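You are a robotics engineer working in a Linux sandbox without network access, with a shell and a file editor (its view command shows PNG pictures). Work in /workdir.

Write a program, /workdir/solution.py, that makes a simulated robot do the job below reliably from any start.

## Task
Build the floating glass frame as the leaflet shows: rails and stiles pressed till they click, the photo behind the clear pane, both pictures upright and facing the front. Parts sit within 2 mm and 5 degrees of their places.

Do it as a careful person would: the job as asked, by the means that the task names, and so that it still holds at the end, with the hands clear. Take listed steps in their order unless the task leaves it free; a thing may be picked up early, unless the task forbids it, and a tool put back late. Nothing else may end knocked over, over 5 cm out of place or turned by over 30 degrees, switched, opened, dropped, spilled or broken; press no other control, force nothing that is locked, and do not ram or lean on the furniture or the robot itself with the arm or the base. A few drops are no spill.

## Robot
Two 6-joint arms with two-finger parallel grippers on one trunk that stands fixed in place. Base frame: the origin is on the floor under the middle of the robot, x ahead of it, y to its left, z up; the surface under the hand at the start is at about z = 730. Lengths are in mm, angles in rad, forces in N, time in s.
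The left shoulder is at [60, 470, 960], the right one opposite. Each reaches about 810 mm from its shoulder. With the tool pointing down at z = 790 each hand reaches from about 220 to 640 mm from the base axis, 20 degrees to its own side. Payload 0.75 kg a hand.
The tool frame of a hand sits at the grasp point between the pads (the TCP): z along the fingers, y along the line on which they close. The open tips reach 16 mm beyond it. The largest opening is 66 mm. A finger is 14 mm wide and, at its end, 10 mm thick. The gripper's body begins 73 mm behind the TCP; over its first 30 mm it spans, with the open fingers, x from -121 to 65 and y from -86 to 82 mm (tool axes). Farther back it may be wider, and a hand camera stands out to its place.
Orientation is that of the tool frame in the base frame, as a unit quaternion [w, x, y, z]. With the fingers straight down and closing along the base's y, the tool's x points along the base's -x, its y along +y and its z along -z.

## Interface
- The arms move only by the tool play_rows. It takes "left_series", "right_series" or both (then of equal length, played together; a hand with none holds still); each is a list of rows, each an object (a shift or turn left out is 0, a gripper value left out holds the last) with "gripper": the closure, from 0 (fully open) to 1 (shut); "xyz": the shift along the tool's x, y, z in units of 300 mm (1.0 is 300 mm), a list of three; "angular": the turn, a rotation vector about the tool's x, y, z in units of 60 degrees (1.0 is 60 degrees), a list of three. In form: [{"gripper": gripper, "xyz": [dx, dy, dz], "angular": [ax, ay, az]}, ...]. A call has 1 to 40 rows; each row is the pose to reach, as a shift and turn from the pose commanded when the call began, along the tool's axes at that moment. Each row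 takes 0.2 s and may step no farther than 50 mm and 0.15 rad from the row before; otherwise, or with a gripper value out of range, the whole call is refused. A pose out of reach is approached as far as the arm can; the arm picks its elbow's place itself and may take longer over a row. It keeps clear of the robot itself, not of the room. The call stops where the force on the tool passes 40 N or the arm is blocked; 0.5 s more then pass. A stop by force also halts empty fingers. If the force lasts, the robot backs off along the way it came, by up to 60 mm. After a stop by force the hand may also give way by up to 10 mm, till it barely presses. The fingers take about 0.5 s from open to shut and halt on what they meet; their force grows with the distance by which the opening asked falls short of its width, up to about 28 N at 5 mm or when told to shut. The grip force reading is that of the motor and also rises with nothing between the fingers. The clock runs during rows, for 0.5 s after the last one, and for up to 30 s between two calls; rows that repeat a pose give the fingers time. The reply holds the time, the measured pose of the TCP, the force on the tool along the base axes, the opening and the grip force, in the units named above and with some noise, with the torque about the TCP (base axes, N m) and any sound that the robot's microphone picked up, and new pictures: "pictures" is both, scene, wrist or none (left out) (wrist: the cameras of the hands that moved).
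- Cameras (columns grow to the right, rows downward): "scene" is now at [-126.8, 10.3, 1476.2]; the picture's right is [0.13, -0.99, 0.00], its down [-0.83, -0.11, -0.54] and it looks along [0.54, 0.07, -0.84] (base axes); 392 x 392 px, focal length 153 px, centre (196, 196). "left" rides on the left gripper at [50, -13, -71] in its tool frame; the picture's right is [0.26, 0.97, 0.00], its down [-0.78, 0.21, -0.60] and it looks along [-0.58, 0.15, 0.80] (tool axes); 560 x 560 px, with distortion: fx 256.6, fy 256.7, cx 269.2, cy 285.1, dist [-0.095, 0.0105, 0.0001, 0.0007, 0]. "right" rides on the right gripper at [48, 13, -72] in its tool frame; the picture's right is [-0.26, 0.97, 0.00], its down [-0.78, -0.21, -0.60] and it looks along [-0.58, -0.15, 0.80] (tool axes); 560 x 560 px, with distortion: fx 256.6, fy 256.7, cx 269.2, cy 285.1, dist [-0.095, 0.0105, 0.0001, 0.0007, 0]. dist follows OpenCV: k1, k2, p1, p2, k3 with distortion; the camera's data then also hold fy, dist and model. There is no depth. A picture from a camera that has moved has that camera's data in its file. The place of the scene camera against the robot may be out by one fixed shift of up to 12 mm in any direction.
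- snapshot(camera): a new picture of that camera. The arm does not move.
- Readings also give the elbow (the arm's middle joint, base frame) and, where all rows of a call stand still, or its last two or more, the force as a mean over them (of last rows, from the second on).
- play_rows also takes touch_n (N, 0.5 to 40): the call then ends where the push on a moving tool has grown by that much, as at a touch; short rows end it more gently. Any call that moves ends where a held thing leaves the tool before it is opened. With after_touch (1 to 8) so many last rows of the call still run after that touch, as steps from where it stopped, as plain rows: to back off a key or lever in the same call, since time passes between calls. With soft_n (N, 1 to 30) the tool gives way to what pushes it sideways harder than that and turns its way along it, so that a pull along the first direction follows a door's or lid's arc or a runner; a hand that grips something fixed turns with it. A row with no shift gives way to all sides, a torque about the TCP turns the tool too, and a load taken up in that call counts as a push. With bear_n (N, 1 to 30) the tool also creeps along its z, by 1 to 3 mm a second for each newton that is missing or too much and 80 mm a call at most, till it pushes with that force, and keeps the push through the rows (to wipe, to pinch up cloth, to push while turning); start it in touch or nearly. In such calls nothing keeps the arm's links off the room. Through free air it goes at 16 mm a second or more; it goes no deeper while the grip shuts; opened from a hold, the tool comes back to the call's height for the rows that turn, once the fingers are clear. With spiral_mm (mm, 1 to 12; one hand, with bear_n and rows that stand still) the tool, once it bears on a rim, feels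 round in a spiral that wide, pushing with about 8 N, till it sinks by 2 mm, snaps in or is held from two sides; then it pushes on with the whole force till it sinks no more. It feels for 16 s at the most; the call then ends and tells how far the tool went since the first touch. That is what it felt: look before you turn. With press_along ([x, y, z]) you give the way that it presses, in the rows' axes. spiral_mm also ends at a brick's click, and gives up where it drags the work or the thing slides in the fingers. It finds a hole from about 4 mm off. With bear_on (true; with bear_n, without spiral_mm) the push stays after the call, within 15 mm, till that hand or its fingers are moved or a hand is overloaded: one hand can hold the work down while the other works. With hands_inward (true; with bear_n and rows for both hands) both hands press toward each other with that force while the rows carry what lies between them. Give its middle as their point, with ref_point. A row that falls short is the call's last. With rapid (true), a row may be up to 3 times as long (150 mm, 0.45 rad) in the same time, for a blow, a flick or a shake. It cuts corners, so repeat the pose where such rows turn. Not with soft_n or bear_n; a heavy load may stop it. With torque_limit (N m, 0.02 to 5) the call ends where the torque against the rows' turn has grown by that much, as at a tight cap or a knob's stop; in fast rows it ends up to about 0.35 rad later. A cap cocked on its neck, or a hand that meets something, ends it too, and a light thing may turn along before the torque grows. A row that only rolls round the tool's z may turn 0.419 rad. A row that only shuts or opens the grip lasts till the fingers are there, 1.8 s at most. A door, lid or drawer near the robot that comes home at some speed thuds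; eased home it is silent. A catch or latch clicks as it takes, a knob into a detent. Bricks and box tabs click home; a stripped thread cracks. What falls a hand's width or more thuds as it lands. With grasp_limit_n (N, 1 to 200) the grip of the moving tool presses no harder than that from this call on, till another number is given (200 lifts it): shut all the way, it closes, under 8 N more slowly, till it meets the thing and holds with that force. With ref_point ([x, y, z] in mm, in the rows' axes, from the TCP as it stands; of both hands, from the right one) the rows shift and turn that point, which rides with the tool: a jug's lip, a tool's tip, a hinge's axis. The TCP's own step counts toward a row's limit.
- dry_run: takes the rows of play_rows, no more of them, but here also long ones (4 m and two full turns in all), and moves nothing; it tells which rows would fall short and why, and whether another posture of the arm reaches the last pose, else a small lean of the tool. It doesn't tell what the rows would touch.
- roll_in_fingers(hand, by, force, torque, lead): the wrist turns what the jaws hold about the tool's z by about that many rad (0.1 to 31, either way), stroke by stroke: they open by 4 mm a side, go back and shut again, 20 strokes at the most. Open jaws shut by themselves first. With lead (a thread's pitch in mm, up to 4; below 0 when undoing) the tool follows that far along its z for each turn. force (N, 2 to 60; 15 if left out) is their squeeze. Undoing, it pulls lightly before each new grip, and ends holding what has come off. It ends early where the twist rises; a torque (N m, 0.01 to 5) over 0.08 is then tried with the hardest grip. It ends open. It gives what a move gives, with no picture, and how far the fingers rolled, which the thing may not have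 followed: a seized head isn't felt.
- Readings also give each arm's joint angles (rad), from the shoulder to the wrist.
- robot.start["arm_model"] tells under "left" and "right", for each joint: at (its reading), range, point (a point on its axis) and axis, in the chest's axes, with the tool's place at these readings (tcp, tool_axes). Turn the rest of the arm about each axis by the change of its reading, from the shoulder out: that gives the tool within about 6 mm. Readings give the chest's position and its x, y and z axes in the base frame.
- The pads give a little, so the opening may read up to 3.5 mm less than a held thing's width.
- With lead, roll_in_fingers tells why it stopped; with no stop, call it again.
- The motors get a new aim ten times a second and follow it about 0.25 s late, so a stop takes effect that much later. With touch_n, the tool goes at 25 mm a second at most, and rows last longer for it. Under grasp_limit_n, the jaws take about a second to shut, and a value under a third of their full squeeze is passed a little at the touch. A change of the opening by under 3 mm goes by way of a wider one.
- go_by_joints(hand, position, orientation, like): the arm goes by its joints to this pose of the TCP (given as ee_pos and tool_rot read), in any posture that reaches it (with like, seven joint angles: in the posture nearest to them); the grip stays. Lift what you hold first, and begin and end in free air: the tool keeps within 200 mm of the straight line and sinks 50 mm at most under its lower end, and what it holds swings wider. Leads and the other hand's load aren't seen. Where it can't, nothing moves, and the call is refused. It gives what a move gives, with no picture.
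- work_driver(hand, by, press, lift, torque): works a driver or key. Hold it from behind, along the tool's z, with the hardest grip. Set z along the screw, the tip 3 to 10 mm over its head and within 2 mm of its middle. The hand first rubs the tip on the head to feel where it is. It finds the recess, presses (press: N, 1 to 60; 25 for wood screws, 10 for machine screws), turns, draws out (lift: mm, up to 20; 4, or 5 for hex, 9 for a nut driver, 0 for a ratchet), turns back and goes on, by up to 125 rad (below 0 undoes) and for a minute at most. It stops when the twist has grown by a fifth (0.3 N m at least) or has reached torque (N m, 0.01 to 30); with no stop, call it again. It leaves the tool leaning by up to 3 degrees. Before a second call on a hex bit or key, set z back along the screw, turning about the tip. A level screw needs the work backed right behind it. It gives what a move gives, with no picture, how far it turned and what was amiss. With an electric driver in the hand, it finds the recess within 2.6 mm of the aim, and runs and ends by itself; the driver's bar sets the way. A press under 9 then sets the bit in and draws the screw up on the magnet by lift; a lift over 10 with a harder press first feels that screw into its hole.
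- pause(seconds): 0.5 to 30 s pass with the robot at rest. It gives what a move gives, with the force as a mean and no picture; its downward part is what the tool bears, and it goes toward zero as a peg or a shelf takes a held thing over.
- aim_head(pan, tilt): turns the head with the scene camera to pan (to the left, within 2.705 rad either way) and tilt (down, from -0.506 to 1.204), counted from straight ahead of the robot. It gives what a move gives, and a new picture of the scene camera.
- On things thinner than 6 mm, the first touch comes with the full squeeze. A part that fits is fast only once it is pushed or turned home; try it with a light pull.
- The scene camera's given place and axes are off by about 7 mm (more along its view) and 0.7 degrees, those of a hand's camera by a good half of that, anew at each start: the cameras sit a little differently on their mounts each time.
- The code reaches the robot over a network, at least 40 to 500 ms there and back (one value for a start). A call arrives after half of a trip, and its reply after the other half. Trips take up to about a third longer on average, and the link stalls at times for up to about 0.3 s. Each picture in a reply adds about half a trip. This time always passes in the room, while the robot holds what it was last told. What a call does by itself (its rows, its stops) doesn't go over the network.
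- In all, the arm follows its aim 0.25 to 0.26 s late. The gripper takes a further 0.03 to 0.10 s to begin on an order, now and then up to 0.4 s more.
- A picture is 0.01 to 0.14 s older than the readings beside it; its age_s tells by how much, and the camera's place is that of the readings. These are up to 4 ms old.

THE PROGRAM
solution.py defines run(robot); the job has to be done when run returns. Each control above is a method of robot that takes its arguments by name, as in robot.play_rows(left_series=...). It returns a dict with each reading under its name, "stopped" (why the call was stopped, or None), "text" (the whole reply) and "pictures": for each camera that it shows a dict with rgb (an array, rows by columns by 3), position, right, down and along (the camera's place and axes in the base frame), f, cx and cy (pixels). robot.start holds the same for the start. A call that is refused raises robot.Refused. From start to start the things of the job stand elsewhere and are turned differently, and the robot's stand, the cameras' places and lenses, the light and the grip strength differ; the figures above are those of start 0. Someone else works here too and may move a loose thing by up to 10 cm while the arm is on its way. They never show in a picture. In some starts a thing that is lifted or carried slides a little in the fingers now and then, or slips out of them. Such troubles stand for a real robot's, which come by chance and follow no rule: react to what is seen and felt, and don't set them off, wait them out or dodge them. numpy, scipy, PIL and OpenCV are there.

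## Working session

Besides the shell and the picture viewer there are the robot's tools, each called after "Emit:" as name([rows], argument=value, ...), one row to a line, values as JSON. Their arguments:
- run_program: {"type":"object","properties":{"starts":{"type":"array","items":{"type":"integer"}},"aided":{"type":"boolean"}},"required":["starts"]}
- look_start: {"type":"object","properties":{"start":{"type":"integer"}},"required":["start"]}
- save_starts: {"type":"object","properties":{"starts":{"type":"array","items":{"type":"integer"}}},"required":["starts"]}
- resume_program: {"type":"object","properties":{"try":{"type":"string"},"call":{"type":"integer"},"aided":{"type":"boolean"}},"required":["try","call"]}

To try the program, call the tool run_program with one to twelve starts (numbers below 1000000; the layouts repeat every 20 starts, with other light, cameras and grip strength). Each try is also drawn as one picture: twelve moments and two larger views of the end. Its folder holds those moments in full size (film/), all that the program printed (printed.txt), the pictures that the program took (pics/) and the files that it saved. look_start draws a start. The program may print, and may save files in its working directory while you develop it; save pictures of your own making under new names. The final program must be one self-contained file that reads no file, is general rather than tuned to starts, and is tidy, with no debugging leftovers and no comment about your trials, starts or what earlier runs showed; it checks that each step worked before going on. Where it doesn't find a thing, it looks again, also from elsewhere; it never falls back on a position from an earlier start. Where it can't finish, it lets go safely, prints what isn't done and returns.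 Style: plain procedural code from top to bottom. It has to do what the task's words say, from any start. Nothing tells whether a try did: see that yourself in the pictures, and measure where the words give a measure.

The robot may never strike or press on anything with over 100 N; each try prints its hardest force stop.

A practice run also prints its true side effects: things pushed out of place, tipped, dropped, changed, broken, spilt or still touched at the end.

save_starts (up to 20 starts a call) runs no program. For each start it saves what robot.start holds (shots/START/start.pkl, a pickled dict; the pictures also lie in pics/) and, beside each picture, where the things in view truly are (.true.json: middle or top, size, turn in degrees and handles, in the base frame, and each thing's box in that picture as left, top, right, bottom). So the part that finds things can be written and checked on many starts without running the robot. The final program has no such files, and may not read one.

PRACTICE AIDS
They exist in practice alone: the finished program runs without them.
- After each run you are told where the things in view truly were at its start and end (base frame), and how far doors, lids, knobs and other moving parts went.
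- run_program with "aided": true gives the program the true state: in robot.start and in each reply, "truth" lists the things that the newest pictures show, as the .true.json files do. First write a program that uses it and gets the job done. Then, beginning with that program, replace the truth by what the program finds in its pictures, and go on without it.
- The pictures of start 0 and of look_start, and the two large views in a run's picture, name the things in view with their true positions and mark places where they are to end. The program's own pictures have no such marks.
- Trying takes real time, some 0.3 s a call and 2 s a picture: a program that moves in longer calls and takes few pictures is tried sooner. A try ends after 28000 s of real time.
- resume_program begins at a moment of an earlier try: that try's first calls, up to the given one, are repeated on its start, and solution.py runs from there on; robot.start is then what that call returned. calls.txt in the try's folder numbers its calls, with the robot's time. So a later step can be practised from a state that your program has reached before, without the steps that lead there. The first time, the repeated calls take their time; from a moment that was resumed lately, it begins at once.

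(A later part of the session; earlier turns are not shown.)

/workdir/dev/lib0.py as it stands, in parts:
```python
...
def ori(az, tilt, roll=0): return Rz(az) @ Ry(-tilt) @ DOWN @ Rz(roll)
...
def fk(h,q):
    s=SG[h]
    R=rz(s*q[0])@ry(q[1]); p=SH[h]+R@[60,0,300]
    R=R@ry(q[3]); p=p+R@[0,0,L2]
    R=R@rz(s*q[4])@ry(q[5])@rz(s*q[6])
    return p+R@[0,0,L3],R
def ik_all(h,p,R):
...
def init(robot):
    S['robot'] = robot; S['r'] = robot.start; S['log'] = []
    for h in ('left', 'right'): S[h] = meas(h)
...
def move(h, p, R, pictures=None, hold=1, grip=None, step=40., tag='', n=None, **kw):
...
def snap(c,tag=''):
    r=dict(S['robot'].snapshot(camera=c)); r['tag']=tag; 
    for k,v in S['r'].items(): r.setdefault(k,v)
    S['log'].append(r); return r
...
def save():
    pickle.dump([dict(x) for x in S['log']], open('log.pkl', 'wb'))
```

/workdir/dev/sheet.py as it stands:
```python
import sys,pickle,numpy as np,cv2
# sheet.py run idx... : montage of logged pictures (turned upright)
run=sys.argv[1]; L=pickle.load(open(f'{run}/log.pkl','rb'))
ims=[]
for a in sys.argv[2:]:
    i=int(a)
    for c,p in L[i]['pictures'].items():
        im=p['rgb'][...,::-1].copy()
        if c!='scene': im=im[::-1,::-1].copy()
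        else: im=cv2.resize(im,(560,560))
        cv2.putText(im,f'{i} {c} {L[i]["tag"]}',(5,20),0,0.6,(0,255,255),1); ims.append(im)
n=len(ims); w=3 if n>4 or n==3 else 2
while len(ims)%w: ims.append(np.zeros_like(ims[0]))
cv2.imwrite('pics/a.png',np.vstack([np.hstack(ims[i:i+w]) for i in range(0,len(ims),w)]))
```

View /workdir/pics/b.png

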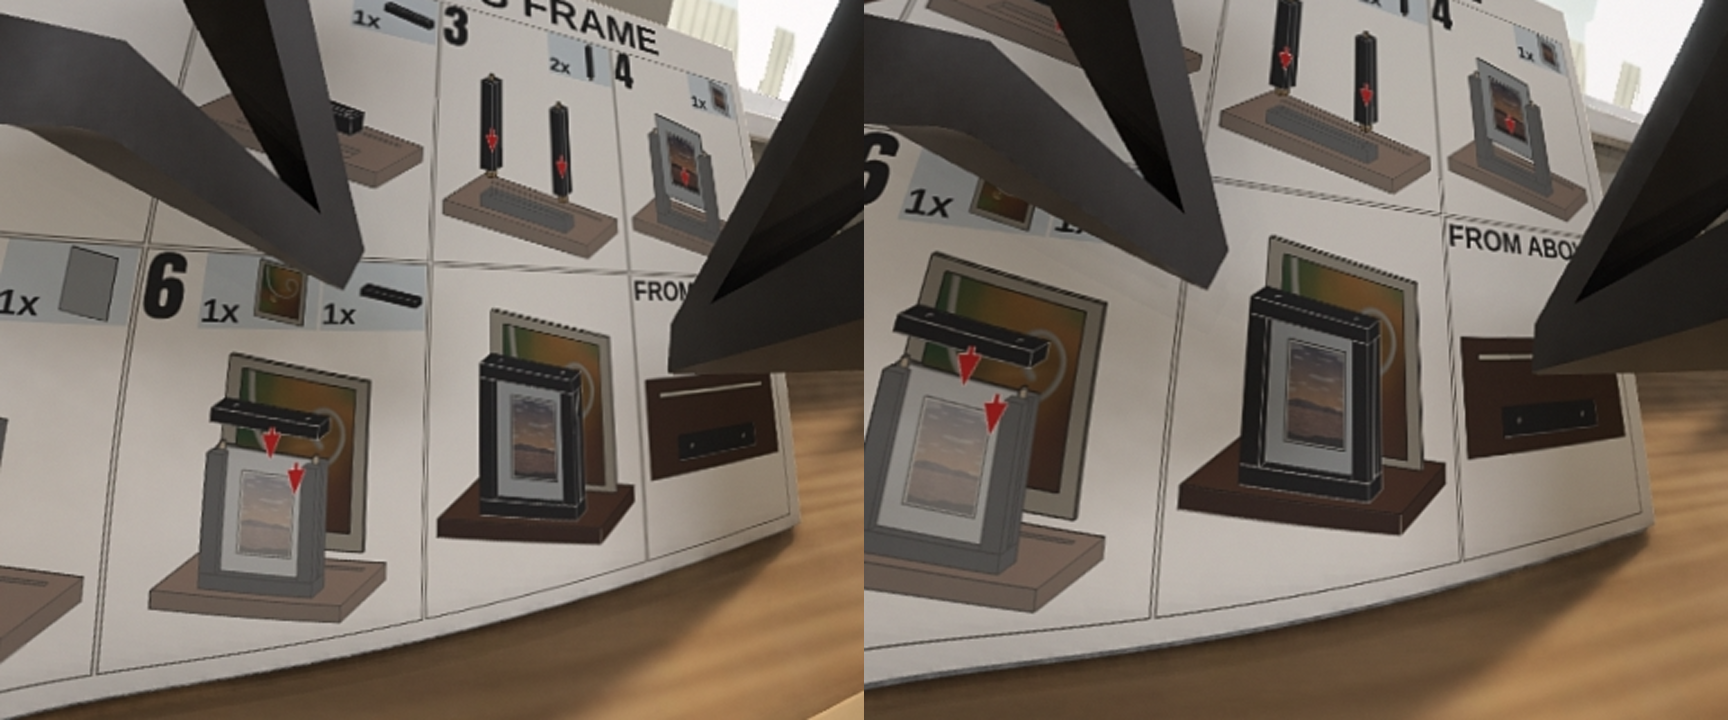

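View /workdir/pics/a.png

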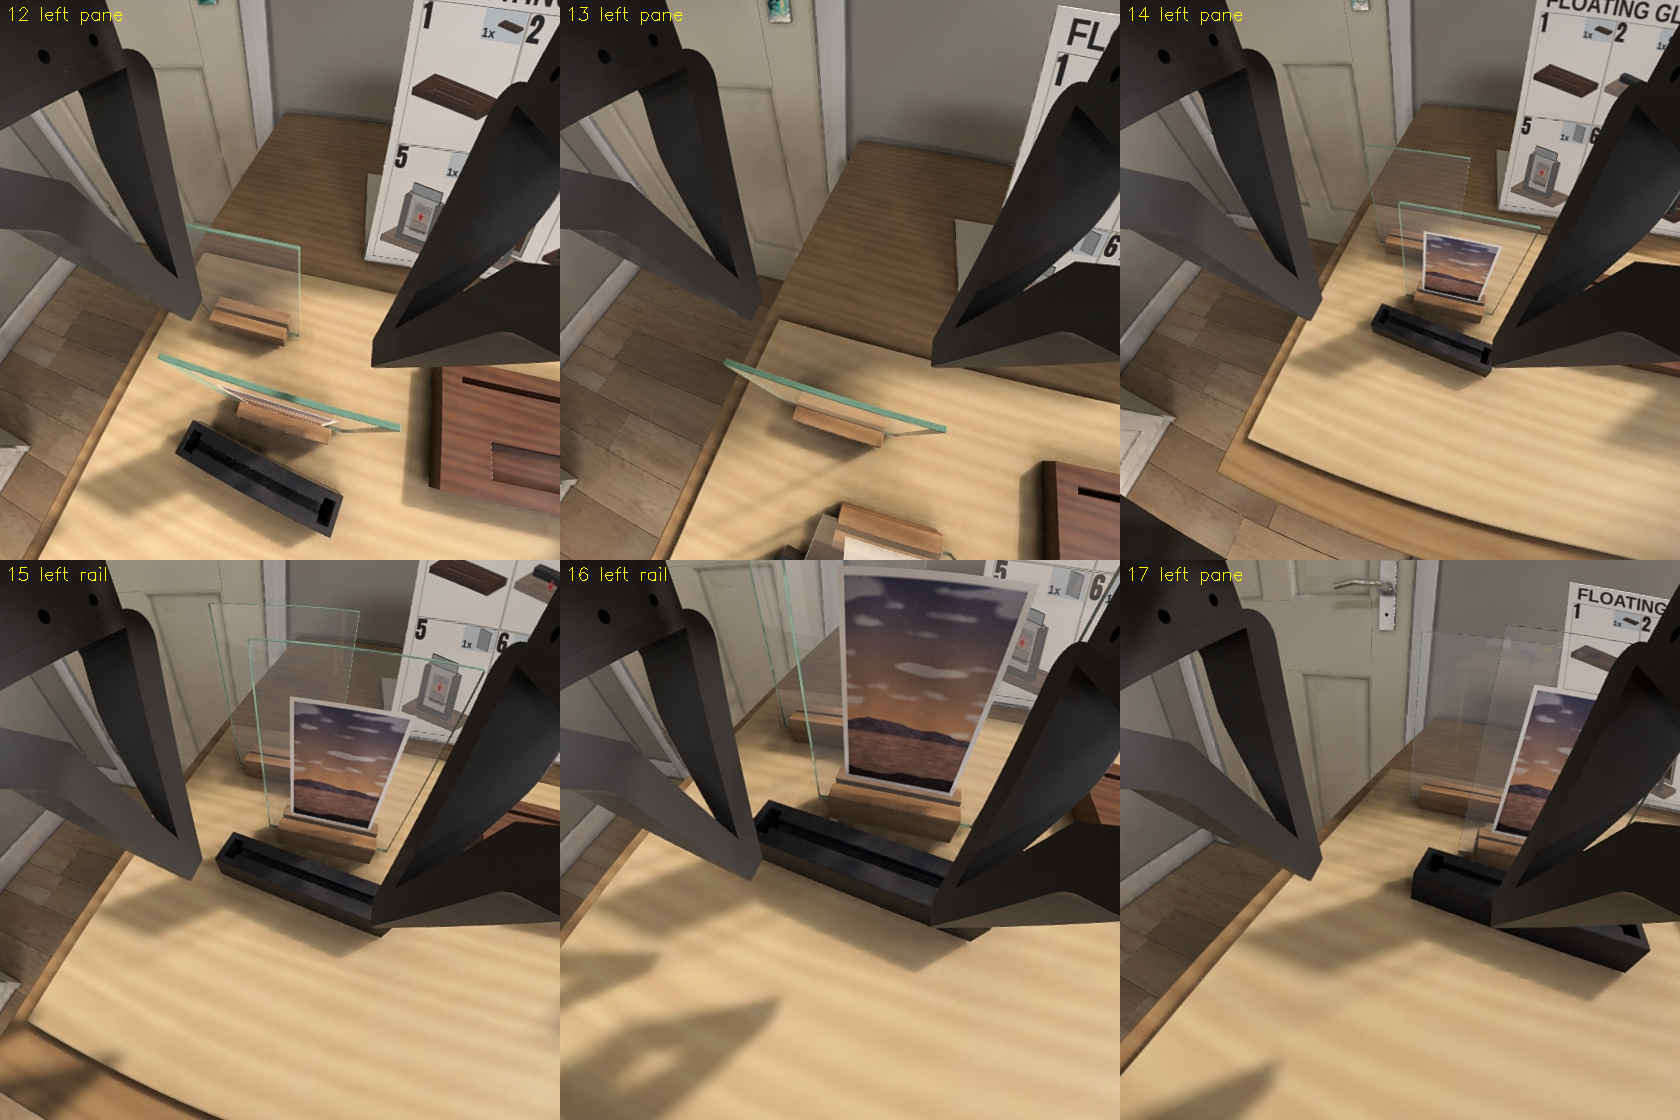

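```bash
cd /workdir; python3 dev/sheet.py runs/004_start0 19 20 21 22 23 24; cp pics/a.png pics/b.png;  python3 dev/sheet.py runs/004_start0 25 26 28 31 33 34
```

```text
(no output)
```

View /workdir/pics/b.png

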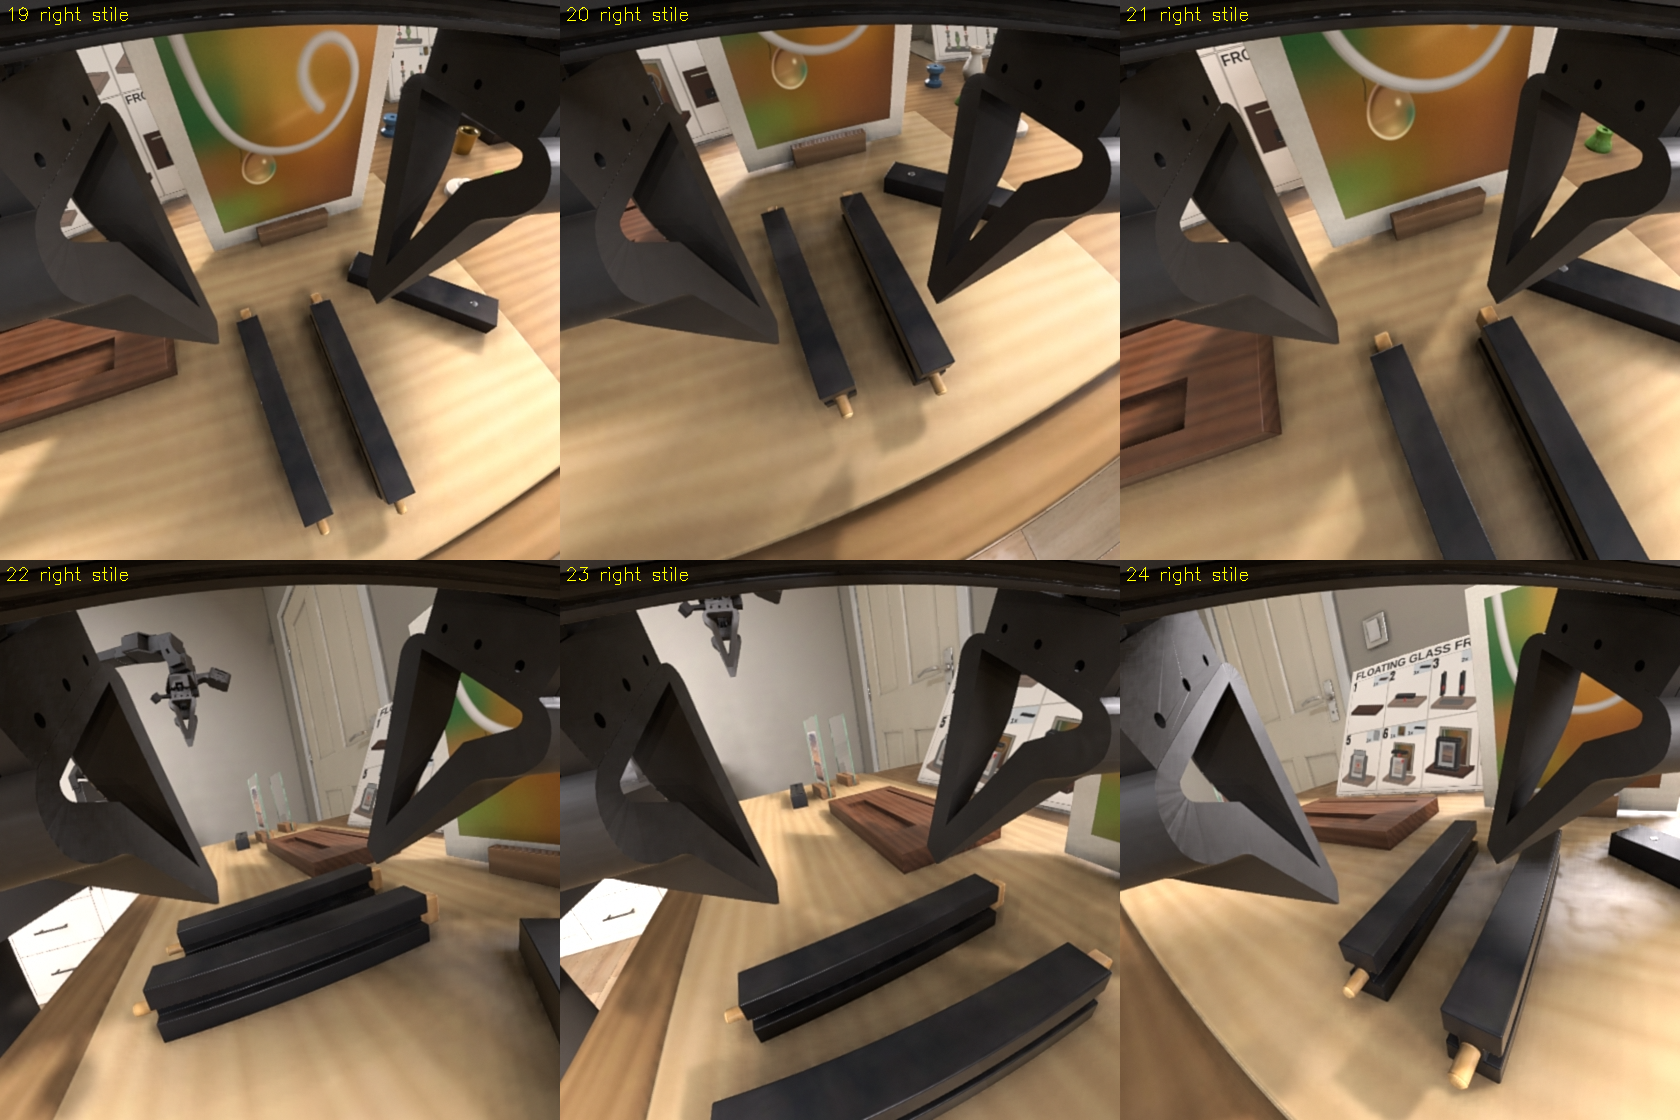

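View /workdir/pics/a.png

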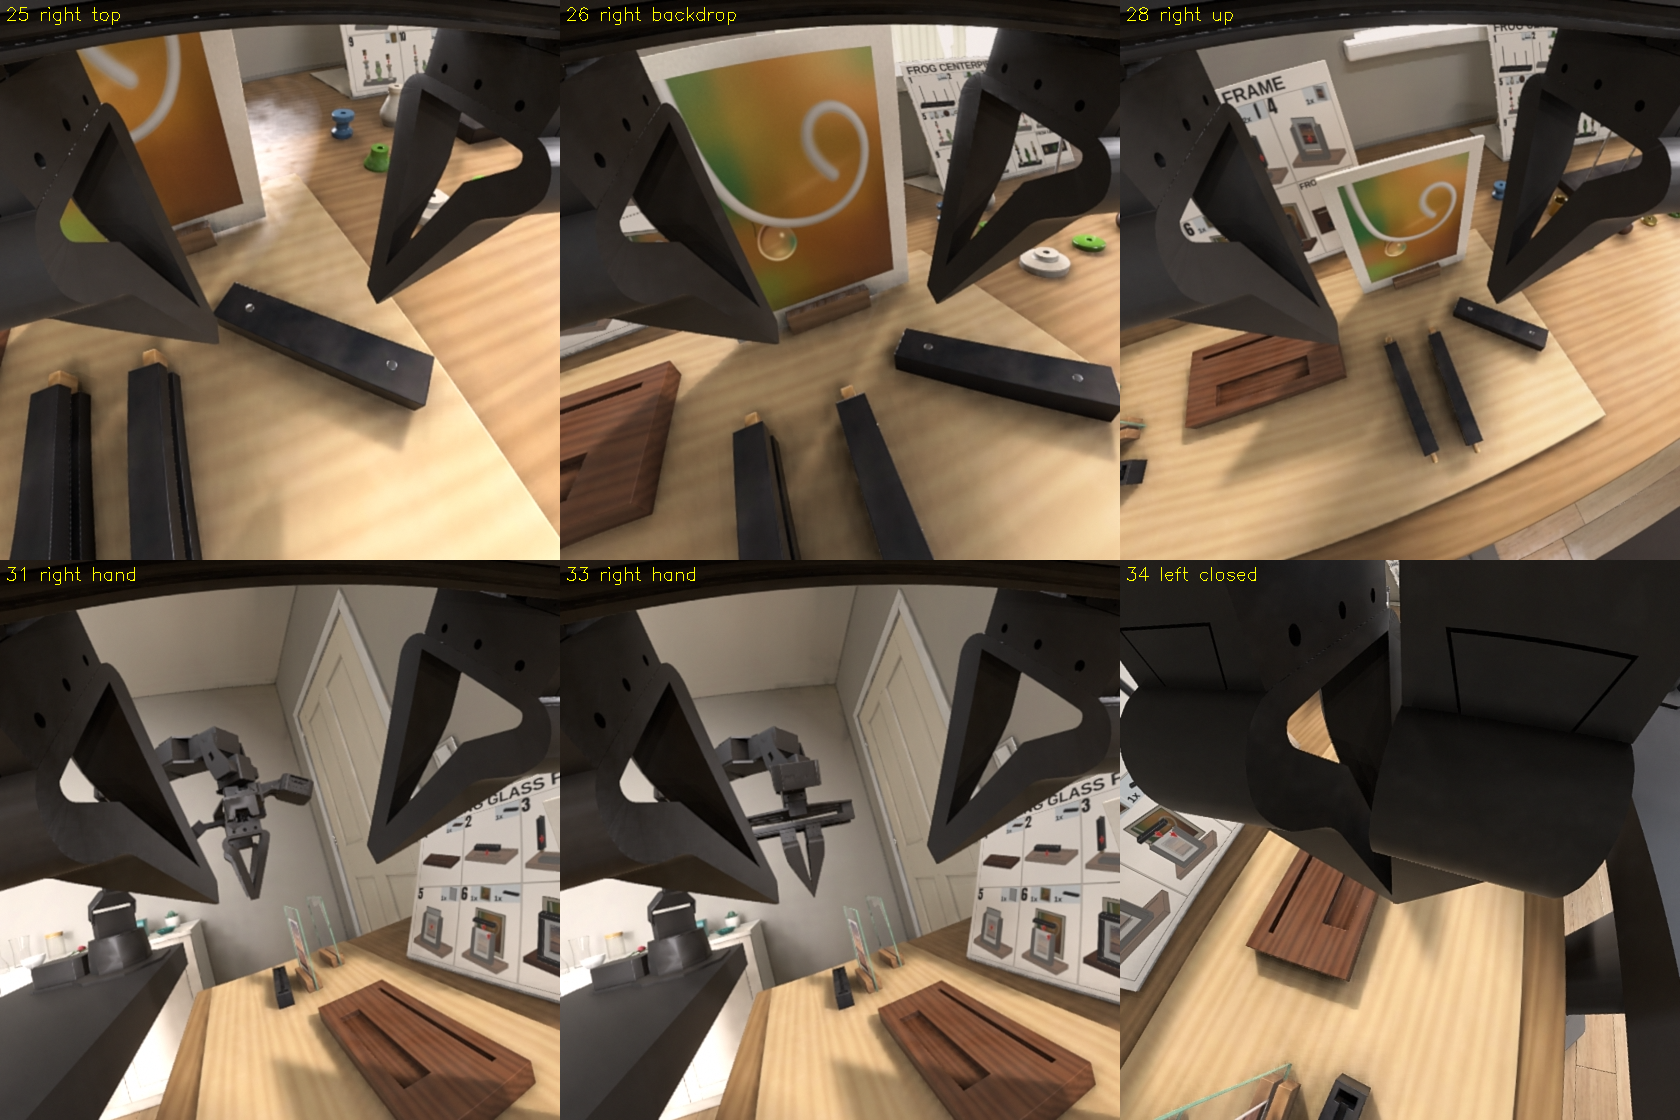

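```bash
cd /workdir
python3 -c "
import pickle,cv2,numpy as np
L=pickle.load(open('runs/004_start0/log.pkl','rb'))
def c(i,h,x,y,w=100,f=5,g=0.6):
    a=L[i]['pictures'][h]['rgb'][::-1,::-1,::-1][y:y+w,x:x+w]
    a=(255*(a/255.)**g).astype(np.uint8)
    return cv2.resize(a,(500,500),interpolation=cv2.INTER_CUBIC)
cv2.imwrite('pics/b.png',np.vstack([np.hstack([c(12,'left',260,455),c(16,'left',185,225),c(24,'right',295,440)]),np.hstack([c(22,'right',345,295),c(2,'left',135,455),c(12,'left',310,380)])]))
"
```

```text
(no output)
```

View /workdir/pics/b.png

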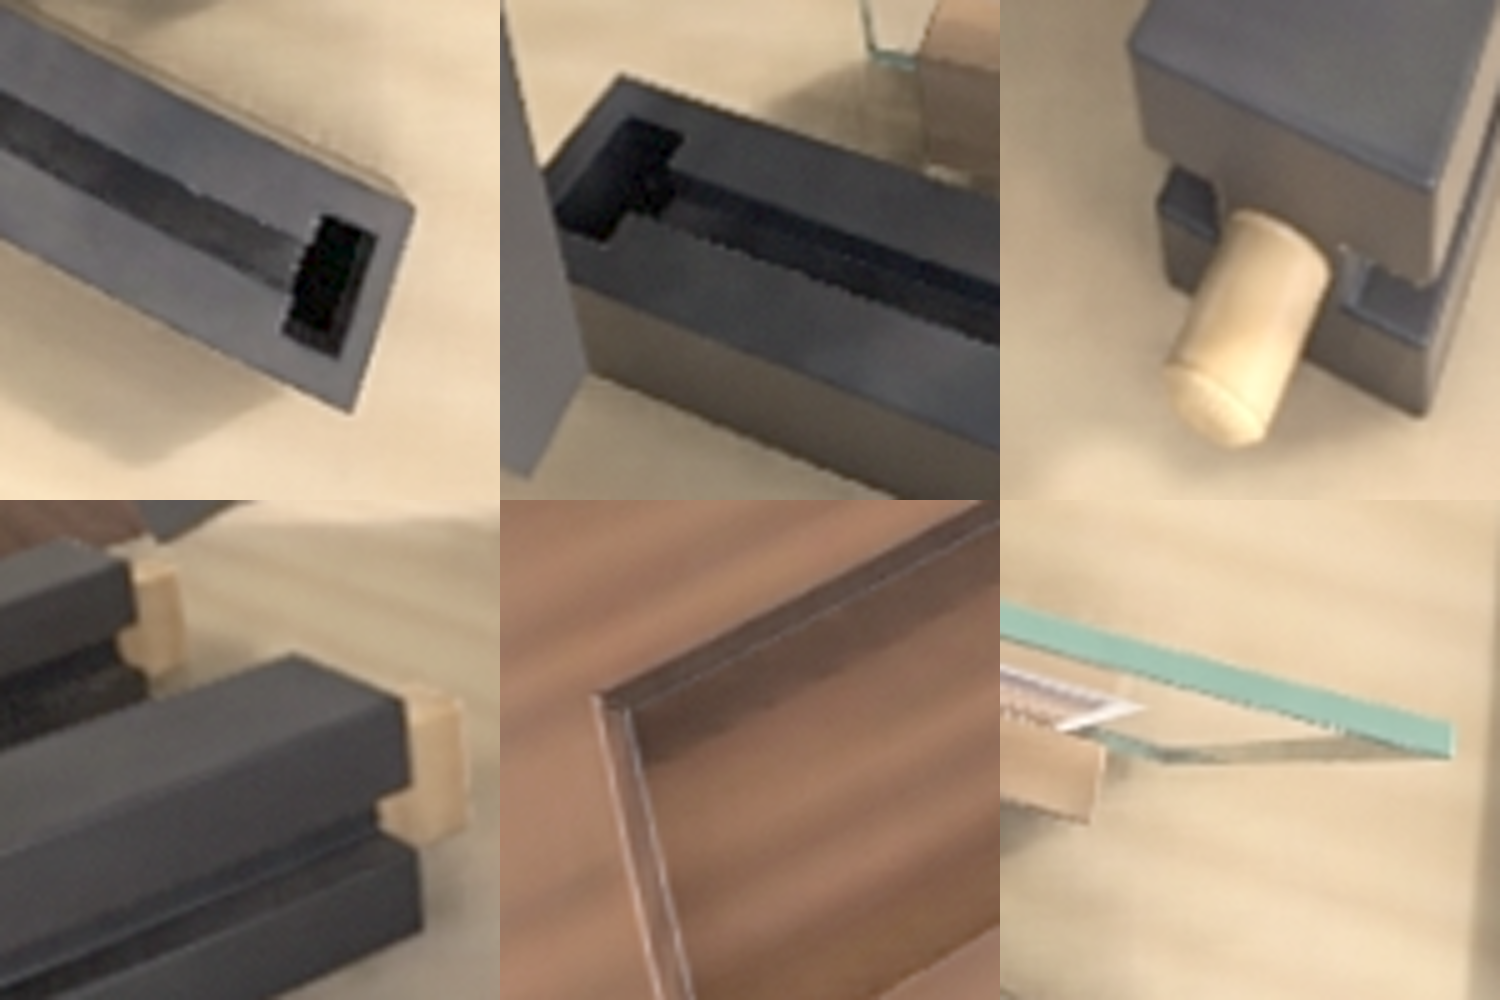

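```bash
cd /workdir && python3 -c "
import pickle,cv2,numpy as np
from scipy.spatial.transform import Rotation as Rot
out=[]
for h in ('left','right'):
    acc=[]
    for s in range(20):
        st=pickle.load(open(f'shots/{s}/start.pkl','rb'))
        p=st['pictures'][h]; acc.append(p['rgb'].astype(np.float32))
        q=st[h+'_tool_rot']; R=Rot.from_quat([*q[1:],q[0]]).as_matrix()
        if s<4: print(h,np.round(R.T@(p['position']-st[h+'_ee_pos']),1),np.round(R.T@p['right'],3),np.round(R.T@p['along'],3))
    acc=np.array(acc)
    g=acc.mean(-1); e=np.mean([np.hypot(cv2.Sobel(np.log(x+10),5,1,0),cv2.Sobel(np.log(x+10),5,0,1)) for x in g],0)
    out.append(np.hstack([np.median(acc,0)[...,::-1],np.dstack([np.clip(e*150,0,255)]*3)]))
cv2.imwrite('pics/b.png',np.vstack(out).astype(np.uint8))
"
```

```text
left [ 50.4 -12.6 -70.2] [0.256 0.967 0.001] [-0.577  0.152  0.803]
left [ 49.1 -12.9 -71.2] [ 0.255  0.967 -0.001] [-0.577  0.153  0.802]
left [ 48.4 -12.2 -71.8] [ 0.257  0.966 -0.003] [-0.574  0.155  0.804]
left [ 49.2 -12.7 -71.5] [ 0.258  0.966 -0.   ] [-0.576  0.154  0.803]
right [ 48.9  12.2 -72.8] [-0.256  0.967  0.   ] [-0.579 -0.153  0.801]
right [ 47.8  11.9 -73. ] [-0.257  0.966  0.001] [-0.576 -0.154  0.803]
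right [ 48.9  12.  -72.8] [-0.256  0.967  0.001] [-0.575 -0.153  0.804]
right [ 48.1  12.1 -72.7] [-0.255  0.967  0.   ] [-0.577 -0.152  0.803]
```

View /workdir/pics/b.png

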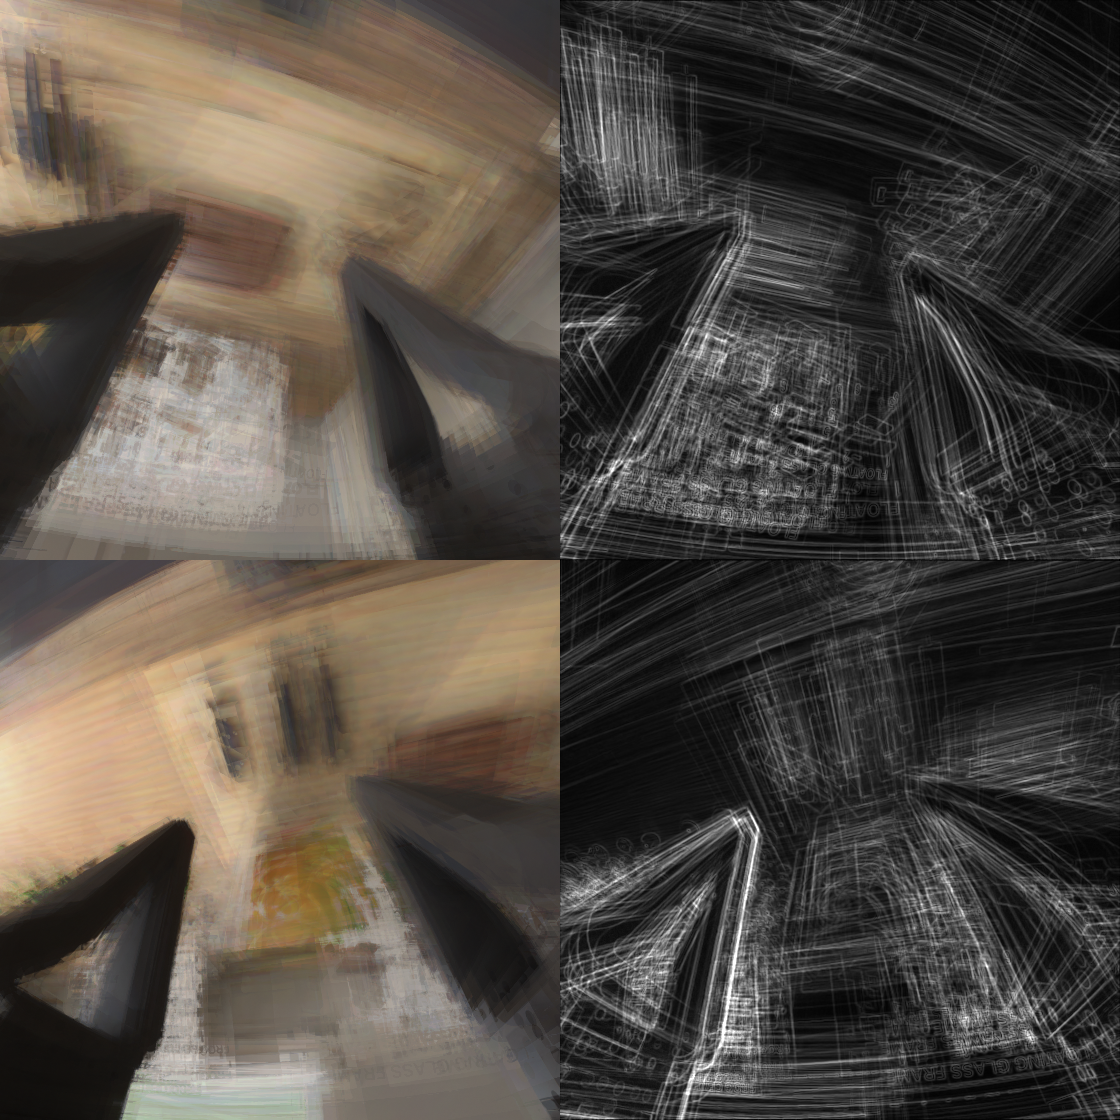

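```bash
cd /workdir && cat > dev/t3.py <<'E'
def run(robot):
    init(robot)
    move('right', [300, -330, 1000], ori(0,10))
    move('left', [330, 100, 900], ori(-60,0))
    for g in (0,0.3,0.55,0.75,0.92):
        move('left', [330, 100, 900], ori(-60,0),'wrist',grip=g,hold=3,tag='fing')
    move('left', [330, 100, 900], ori(-60,0),grip=0,hold=3)
    # mutual views
    move('right',[300,-80,900],ori(90,60))
    for az,g in ((0,0),(0,0.9),(-45,0),(-90,0),(-135,0)):
        move('left',[300,70,900],ori(az,0),grip=g,hold=3)
        snap('right','hand')
    move('left',[330,170,900],ori(-90,0),grip=0)
    move('right', [300, -200, 950], ori(60,0))
    for g in (0,0.3,0.55,0.75,0.92):
        move('right', [300, -200, 950], ori(60,0),'wrist',grip=g,hold=3,tag='fing')
    move('right', [300, -300, 1000], ori(30,0),grip=0)
    # joint sweep
    p,R=np.array([490,0,850.]),ori(-60,20)
    move('left',p,R,'wrist',tag='sweep')
    q0=min(ik_all('left',p,R)[0],key=lambda q:abs(q[4]))
    sg=np.array([1,-1,0,1,1,1,1])
    for s in list(np.arange(0.5,3.1,.5))+list(np.arange(2.5,-3.1,-.5))+list(np.arange(-2.5,0.1,.5)):
        q=q0+np.radians(s)*sg
        r=move('left',*fk('left',q),'wrist',tag='sweep',hold=1)
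        print('   s',s,np.degrees(np.array(r['left_joint angles'])-q))
    save()
E
cat dev/lib0.py dev/t3.py > solution.py
```

```text
(no output)
```

Emit:
run_program(starts=[0])

```text
start 0: the program ran to its end; ended at 93 s after 52 calls; force stops 0; side effects: none; picture: runs/005_start0/film.png
truly, at the start (base frame, mm): sunset photo pane middle [443.0, 290.0, 816.0], turned -90.0 degrees; clear cover pane middle [518.0, 350.0, 816.0], turned -90.0 degrees; backdrop picture middle [538.0, -205.0, 850.0], turned -90.0 degrees; mortised bottom rail middle [395.0, 299.0, 751.0], turned -98.0 degrees; grooved stile middle [368.0, -132.0, 753.0], turned -88.0 degrees; grooved stile middle [360.0, -186.0, 753.0], turned -93.0 degrees; nailed top rail middle [412.0, -285.0, 747.0], turned -137.0 degrees; floating frame parts board middle [425.0, 50.0, 745.0], turned -90.0 degrees; weighted plinth middle [475.0, 50.0, 749.0], turned -90.0 degrees; round foot middle [520.0, -445.0, 739.0], turned -90.0 degrees
truly, at the end (base frame, mm): sunset photo pane middle [443.0, 290.0, 816.0], turned -90.0 degrees; backdrop picture middle [538.0, -205.0, 850.0], turned -90.0 degrees; mortised bottom rail middle [395.0, 299.0, 751.0], turned -98.0 degrees; grooved stile middle [368.0, -132.0, 753.0], turned -88.0 degrees; grooved stile middle [360.0, -186.0, 753.0], turned -93.0 degrees; nailed top rail middle [412.0, -285.0, 747.0], turned -137.0 degrees; weighted plinth middle [475.0, 50.0, 749.0], turned -90.0 degrees; floating frame parts board middle [425.0, 50.0, 745.0], turned -90.0 degrees; floating glass frame leaflet middle [756.0, 41.0, 863.0], turned -86.0 degrees; round foot middle [520.0, -445.0, 739.0], turned -90.0 degrees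; finial collar middle [520.0, -525.0, 735.0], turned -90.0 degrees; tapered stem middle [610.0, -445.0, 741.0], turned -90.0 degrees
0 [ 0.03  0.07  0.   -0.44  0.36  0.63  0.07]
38 sweep left cmd [482.81  -2.8  851.98] err [-1.31 -1.1   3.02] [-0.38  0.54  0.1 ] F [-6.4, 7.6, 0.2] op 65.9 stop None
   s 0.5 [ 0.02  0.14  0.   -0.75  0.52  0.85  0.17]
39 sweep left cmd [490.  -0. 850.] err [-1.8 -1.8  3.9] [-0.12  0.12  0.12] F [-4.1, 4.7, 0.8] op 65.9 stop None
   s 0.0 [ 0.23 -0.13  0.   -0.3   0.05  0.55  0.33]
40 sweep left cmd [497.15   2.9  848.04] err [-2.55 -1.2   2.86] [-0.11  0.4   0.13] F [-7.5, 6.4, 0.4] op 65.9 stop None
   s -0.5 [ 0.16 -0.05  0.   -0.32  0.26  0.65  0.25]
41 sweep left cmd [504.26   5.9  846.09] err [-2.66 -2.    3.61] [-0.17  0.15  0.1 ] F [-4.9, 3.0, 0.8] op 65.9 stop None
   s -1.0 [ 0.31 -0.38  0.   -0.05  0.07  0.23  0.47]
42 sweep left cmd [511.32   8.99 844.17] err [-3.02 -0.79  3.23] [-0.22  0.42  0.16] F [-6.4, 7.1, 0.2] op 65.9 stop None
   s -1.5 [ 0.13 -0.37  0.    0.16  0.23  0.44  0.28]
43 sweep left cmd [518.33  12.18 842.26] err [-2.53 -1.58  3.24] [-0.22  0.53  0.15] F [-7.8, 7.1, 1.4] op 65.9 stop None
   s -2.0 [ 0.11 -0.18  0.   -0.42  0.33  0.71  0.26]
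44 sweep left cmd [525.29  15.47 840.37] err [-2.19 -2.37  5.13] [-0.37  0.17  0.14] F [-4.6, 4.6, 0.9] op 65.9 stop None
   s -2.5 [ 0.21 -0.45  0.   -0.04  0.25  0.24  0.36]
45 sweep left cmd [532.2   18.84 838.5 ] err [-1.8  -1.84  3.8 ] [-0.16  0.29  0.32] F [-8.1, 7.6, 0.6] op 65.9 stop None
   s -3.0 [ 0.14 -0.03  0.   -0.63  0.12  0.85  0.46]
46 sweep left cmd [525.29  15.47 840.37] err [ 1.71 -0.27  0.23] [-0.1   0.15  0.07] F [1.1, -0.9, 0.8] op 65.9 stop None
   s -2.5 [-0.19  0.52  0.   -1.01  0.25  0.41 -0.15]
47 sweep left cmd [518.33  12.18 842.26] err [ 1.17 -0.18 -6.06] [0.24 0.11 0.01] F [3.8, -4.1, -0.1] op 65.9 stop None
   s -2.0 [-0.06  1.02  0.   -0.94 -0.07  0.14 -0.02]
48 sweep left cmd [511.32   8.99 844.17] err [ -1.02   3.01 -16.67] [ 0.95  0.92 -0.19] F [8.0, -7.4, -1.1] op 65.9 stop None
   s -1.5 [-0.16  1.64  0.   -0.12  0.06 -0.07 -0.35]
49 sweep left cmd [504.26   5.9  846.09] err [ -1.36   3.2  -19.49] [ 1.35  1.25 -0.25] F [5.0, -4.5, -3.5] op 65.9 stop None
   s -1.0 [-0.14  2.02  0.   -0.62 -0.04  0.4  -0.34]
50 sweep left cmd [497.15   2.9  848.04] err [ -2.75   4.2  -23.24] [ 1.65  1.21 -0.33] F [9.8, -8.8, -1.3] op 65.9 stop None
   s -0.5 [-0.07  2.07  0.    0.08 -0.03  0.01 -0.32]
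51 sweep left cmd [490.  -0. 850.] err [ -1.5   3.4 -22.8] [1.38 1.28 0.05] F [6.4, -7.3, -1.9] op 65.9 stop None
   s 0.0 [-0.06  2.22  0.   -0.25 -0.13 -0.2  -0.08]
```

```bash
cd /workdir; grep '   s ' runs/005_start0/printed.txt | head -12; grep -v '   s ' runs/005_start0/printed.txt | head -27| cut -c1-30 | tr '\n' ';'; python3 dev/sheet.py runs/005_start0 10 12 14 16 18 4
```

```text
   s 0.5 [-0.27  0.03  0.   -0.52 -0.05  0.1  -0.23]
   s 1.0 [-0.25  0.53  0.   -0.62  0.14 -0.05 -0.33]
   s 1.5 [-0.18  1.14  0.   -0.83 -0.14  0.31 -0.14]
   s 2.0 [-0.17  1.64  0.   -1.16 -0.18  0.55 -0.13]
   s 2.5 [-0.15  2.14  0.   -0.86 -0.16  0.34 -0.23]
   s 3.0 [-0.19  2.13  0.   -0.44  0.03  0.35 -0.27]
   s 2.5 [ 0.02  1.63  0.   -0.46  0.24  0.74  0.06]
   s 2.0 [ 0.12  1.07  0.   -0.64  0.34  0.84  0.16]
   s 1.5 [ 0.16  0.57  0.   -0.26  0.04  0.13  0.14]
   s 1.0 [ 0.03  0.07  0.   -0.44  0.36  0.63  0.07]
   s 0.5 [ 0.02  0.14  0.   -0.75  0.52  0.85  0.17]
   s 0.0 [ 0.23 -0.13  0.   -0.3   0.05  0.55  0.33]
0  right cmd [ 300. -330. 1000;1  left cmd [330. 100. 900.] e;2 fing left cmd [330. 100. 900;3 fing left cmd [330. 100. 900;4 fing left cmd [330. 100. 900;5 fing left cmd [330. 100. 900;6 fing left cmd [330. 100. 900;7  left cmd [330. 100. 900.] e;8  right cmd [300. -80. 900.] ;9  left cmd [300.  70. 900.] e;11  left cmd [300.  70. 900.] ;13  left cmd [300.  70. 900.] ;15  left cmd [300.  70. 900.] ;17  left cmd [300.  70. 900.] ;19  left cmd [330. 170. 900.] ;20  right cmd [ 300. -200.  95;21 fing right cmd [ 300. -200.;22 fing right cmd [ 300. -200.;23 fing right cmd [ 300. -200.;24 fing right cmd [ 300. -200.;25 fing right cmd [ 300. -200.;26  right cmd [ 300. -300. 100;27 sweep left cmd [490.   0. 8;28 sweep left cmd [482.81  -2.;29 sweep left cmd [475.57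  -5.;30 sweep left cmd [468.3   -8.;31 sweep left cmd [460.99 -10.;
```

View /workdir/pics/a.png

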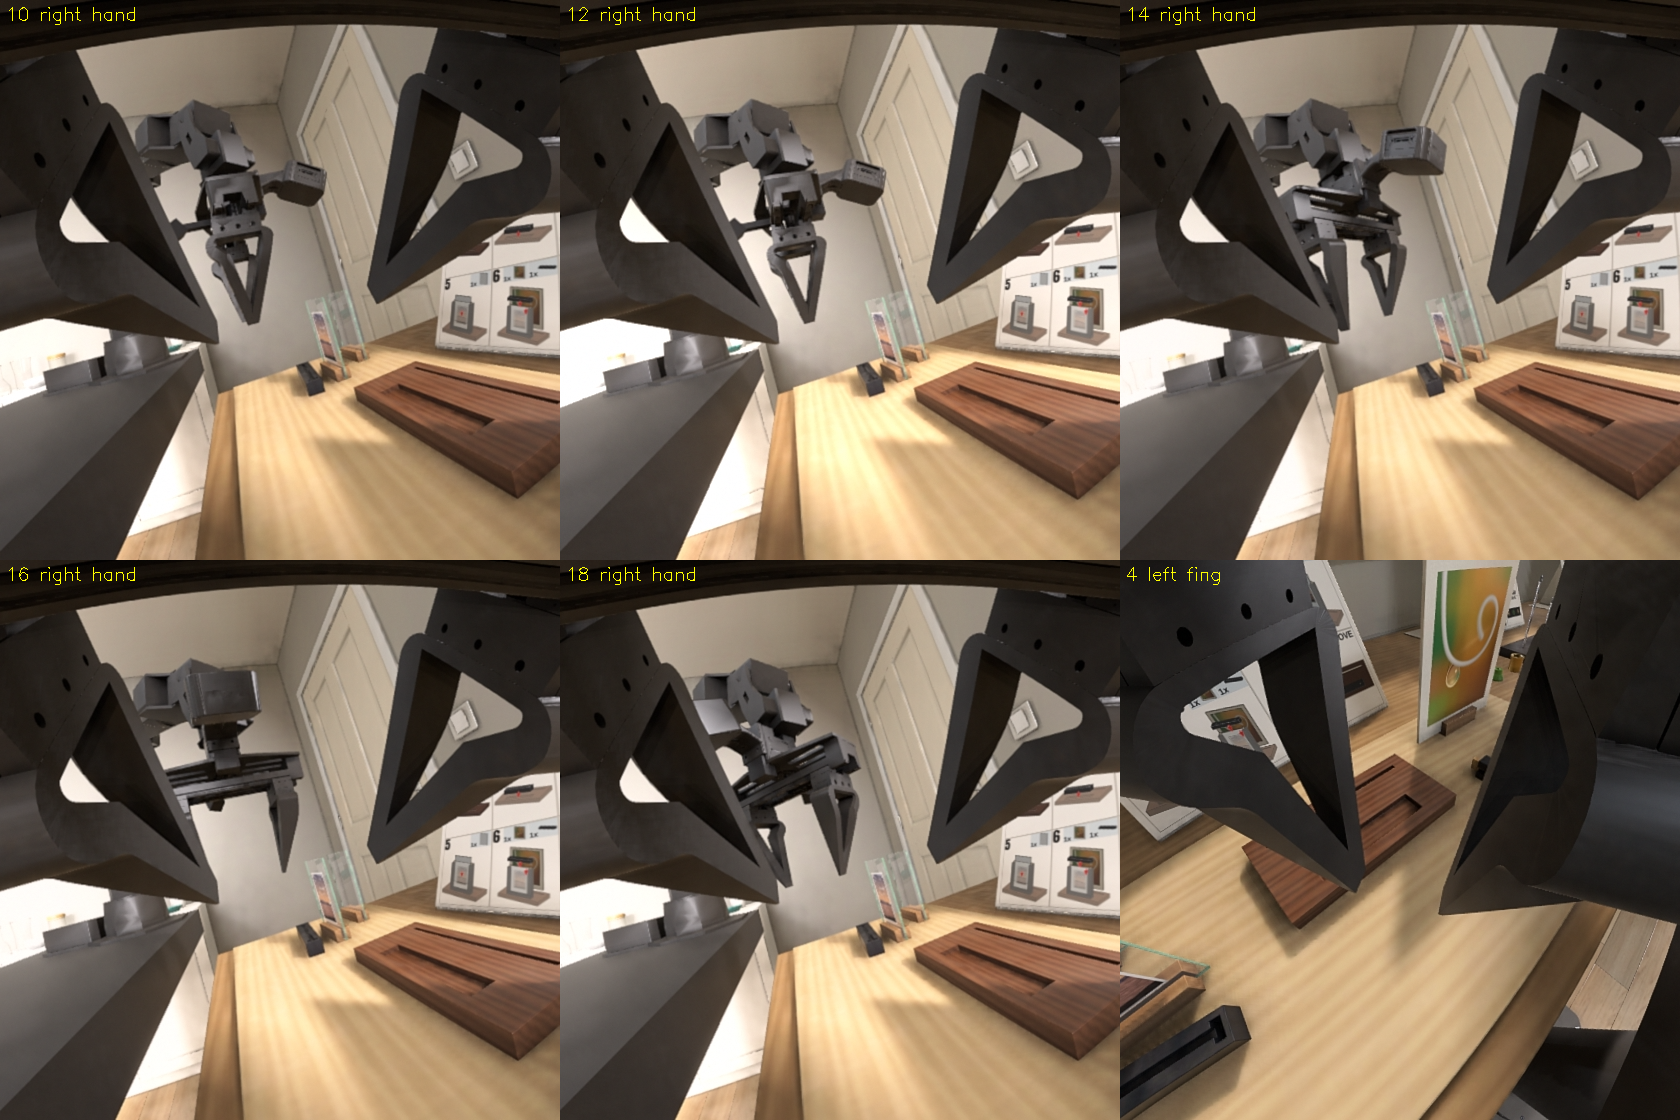

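```bash
cd /workdir; python3 -c "
import pickle,cv2,numpy as np
L=pickle.load(open('runs/005_start0/log.pkl','rb'))
ims=[]
for i in (21,22,23,24):
    a=L[i]['pictures']['right']['rgb'][...,::-1]; print(L[i]['right_opening'])
    a=(255*(a/255.)**0.55).astype(np.uint8)[180:560]
    a=cv2.resize(a,None,fx=1.6,fy=1.6,interpolation=cv2.INTER_CUBIC)
    for x in range(0,560,50): cv2.line(a,(int(x*1.6),0),(int(x*1.6),8),(0,255,255)); cv2.putText(a,str(x),(int(x*1.6),20),0,0.4,(0,255,255))
    ims.append(a)
cv2.imwrite('pics/b.png',np.vstack([np.hstack(ims[:2]),np.hstack(ims[2:])]))
print([L[i]['left_opening'] for i in range(2,7)])
"
```

```text
66.1
46.0
29.9
16.9
[65.8, 46.1, 30.2, 16.0, 5.9]
```

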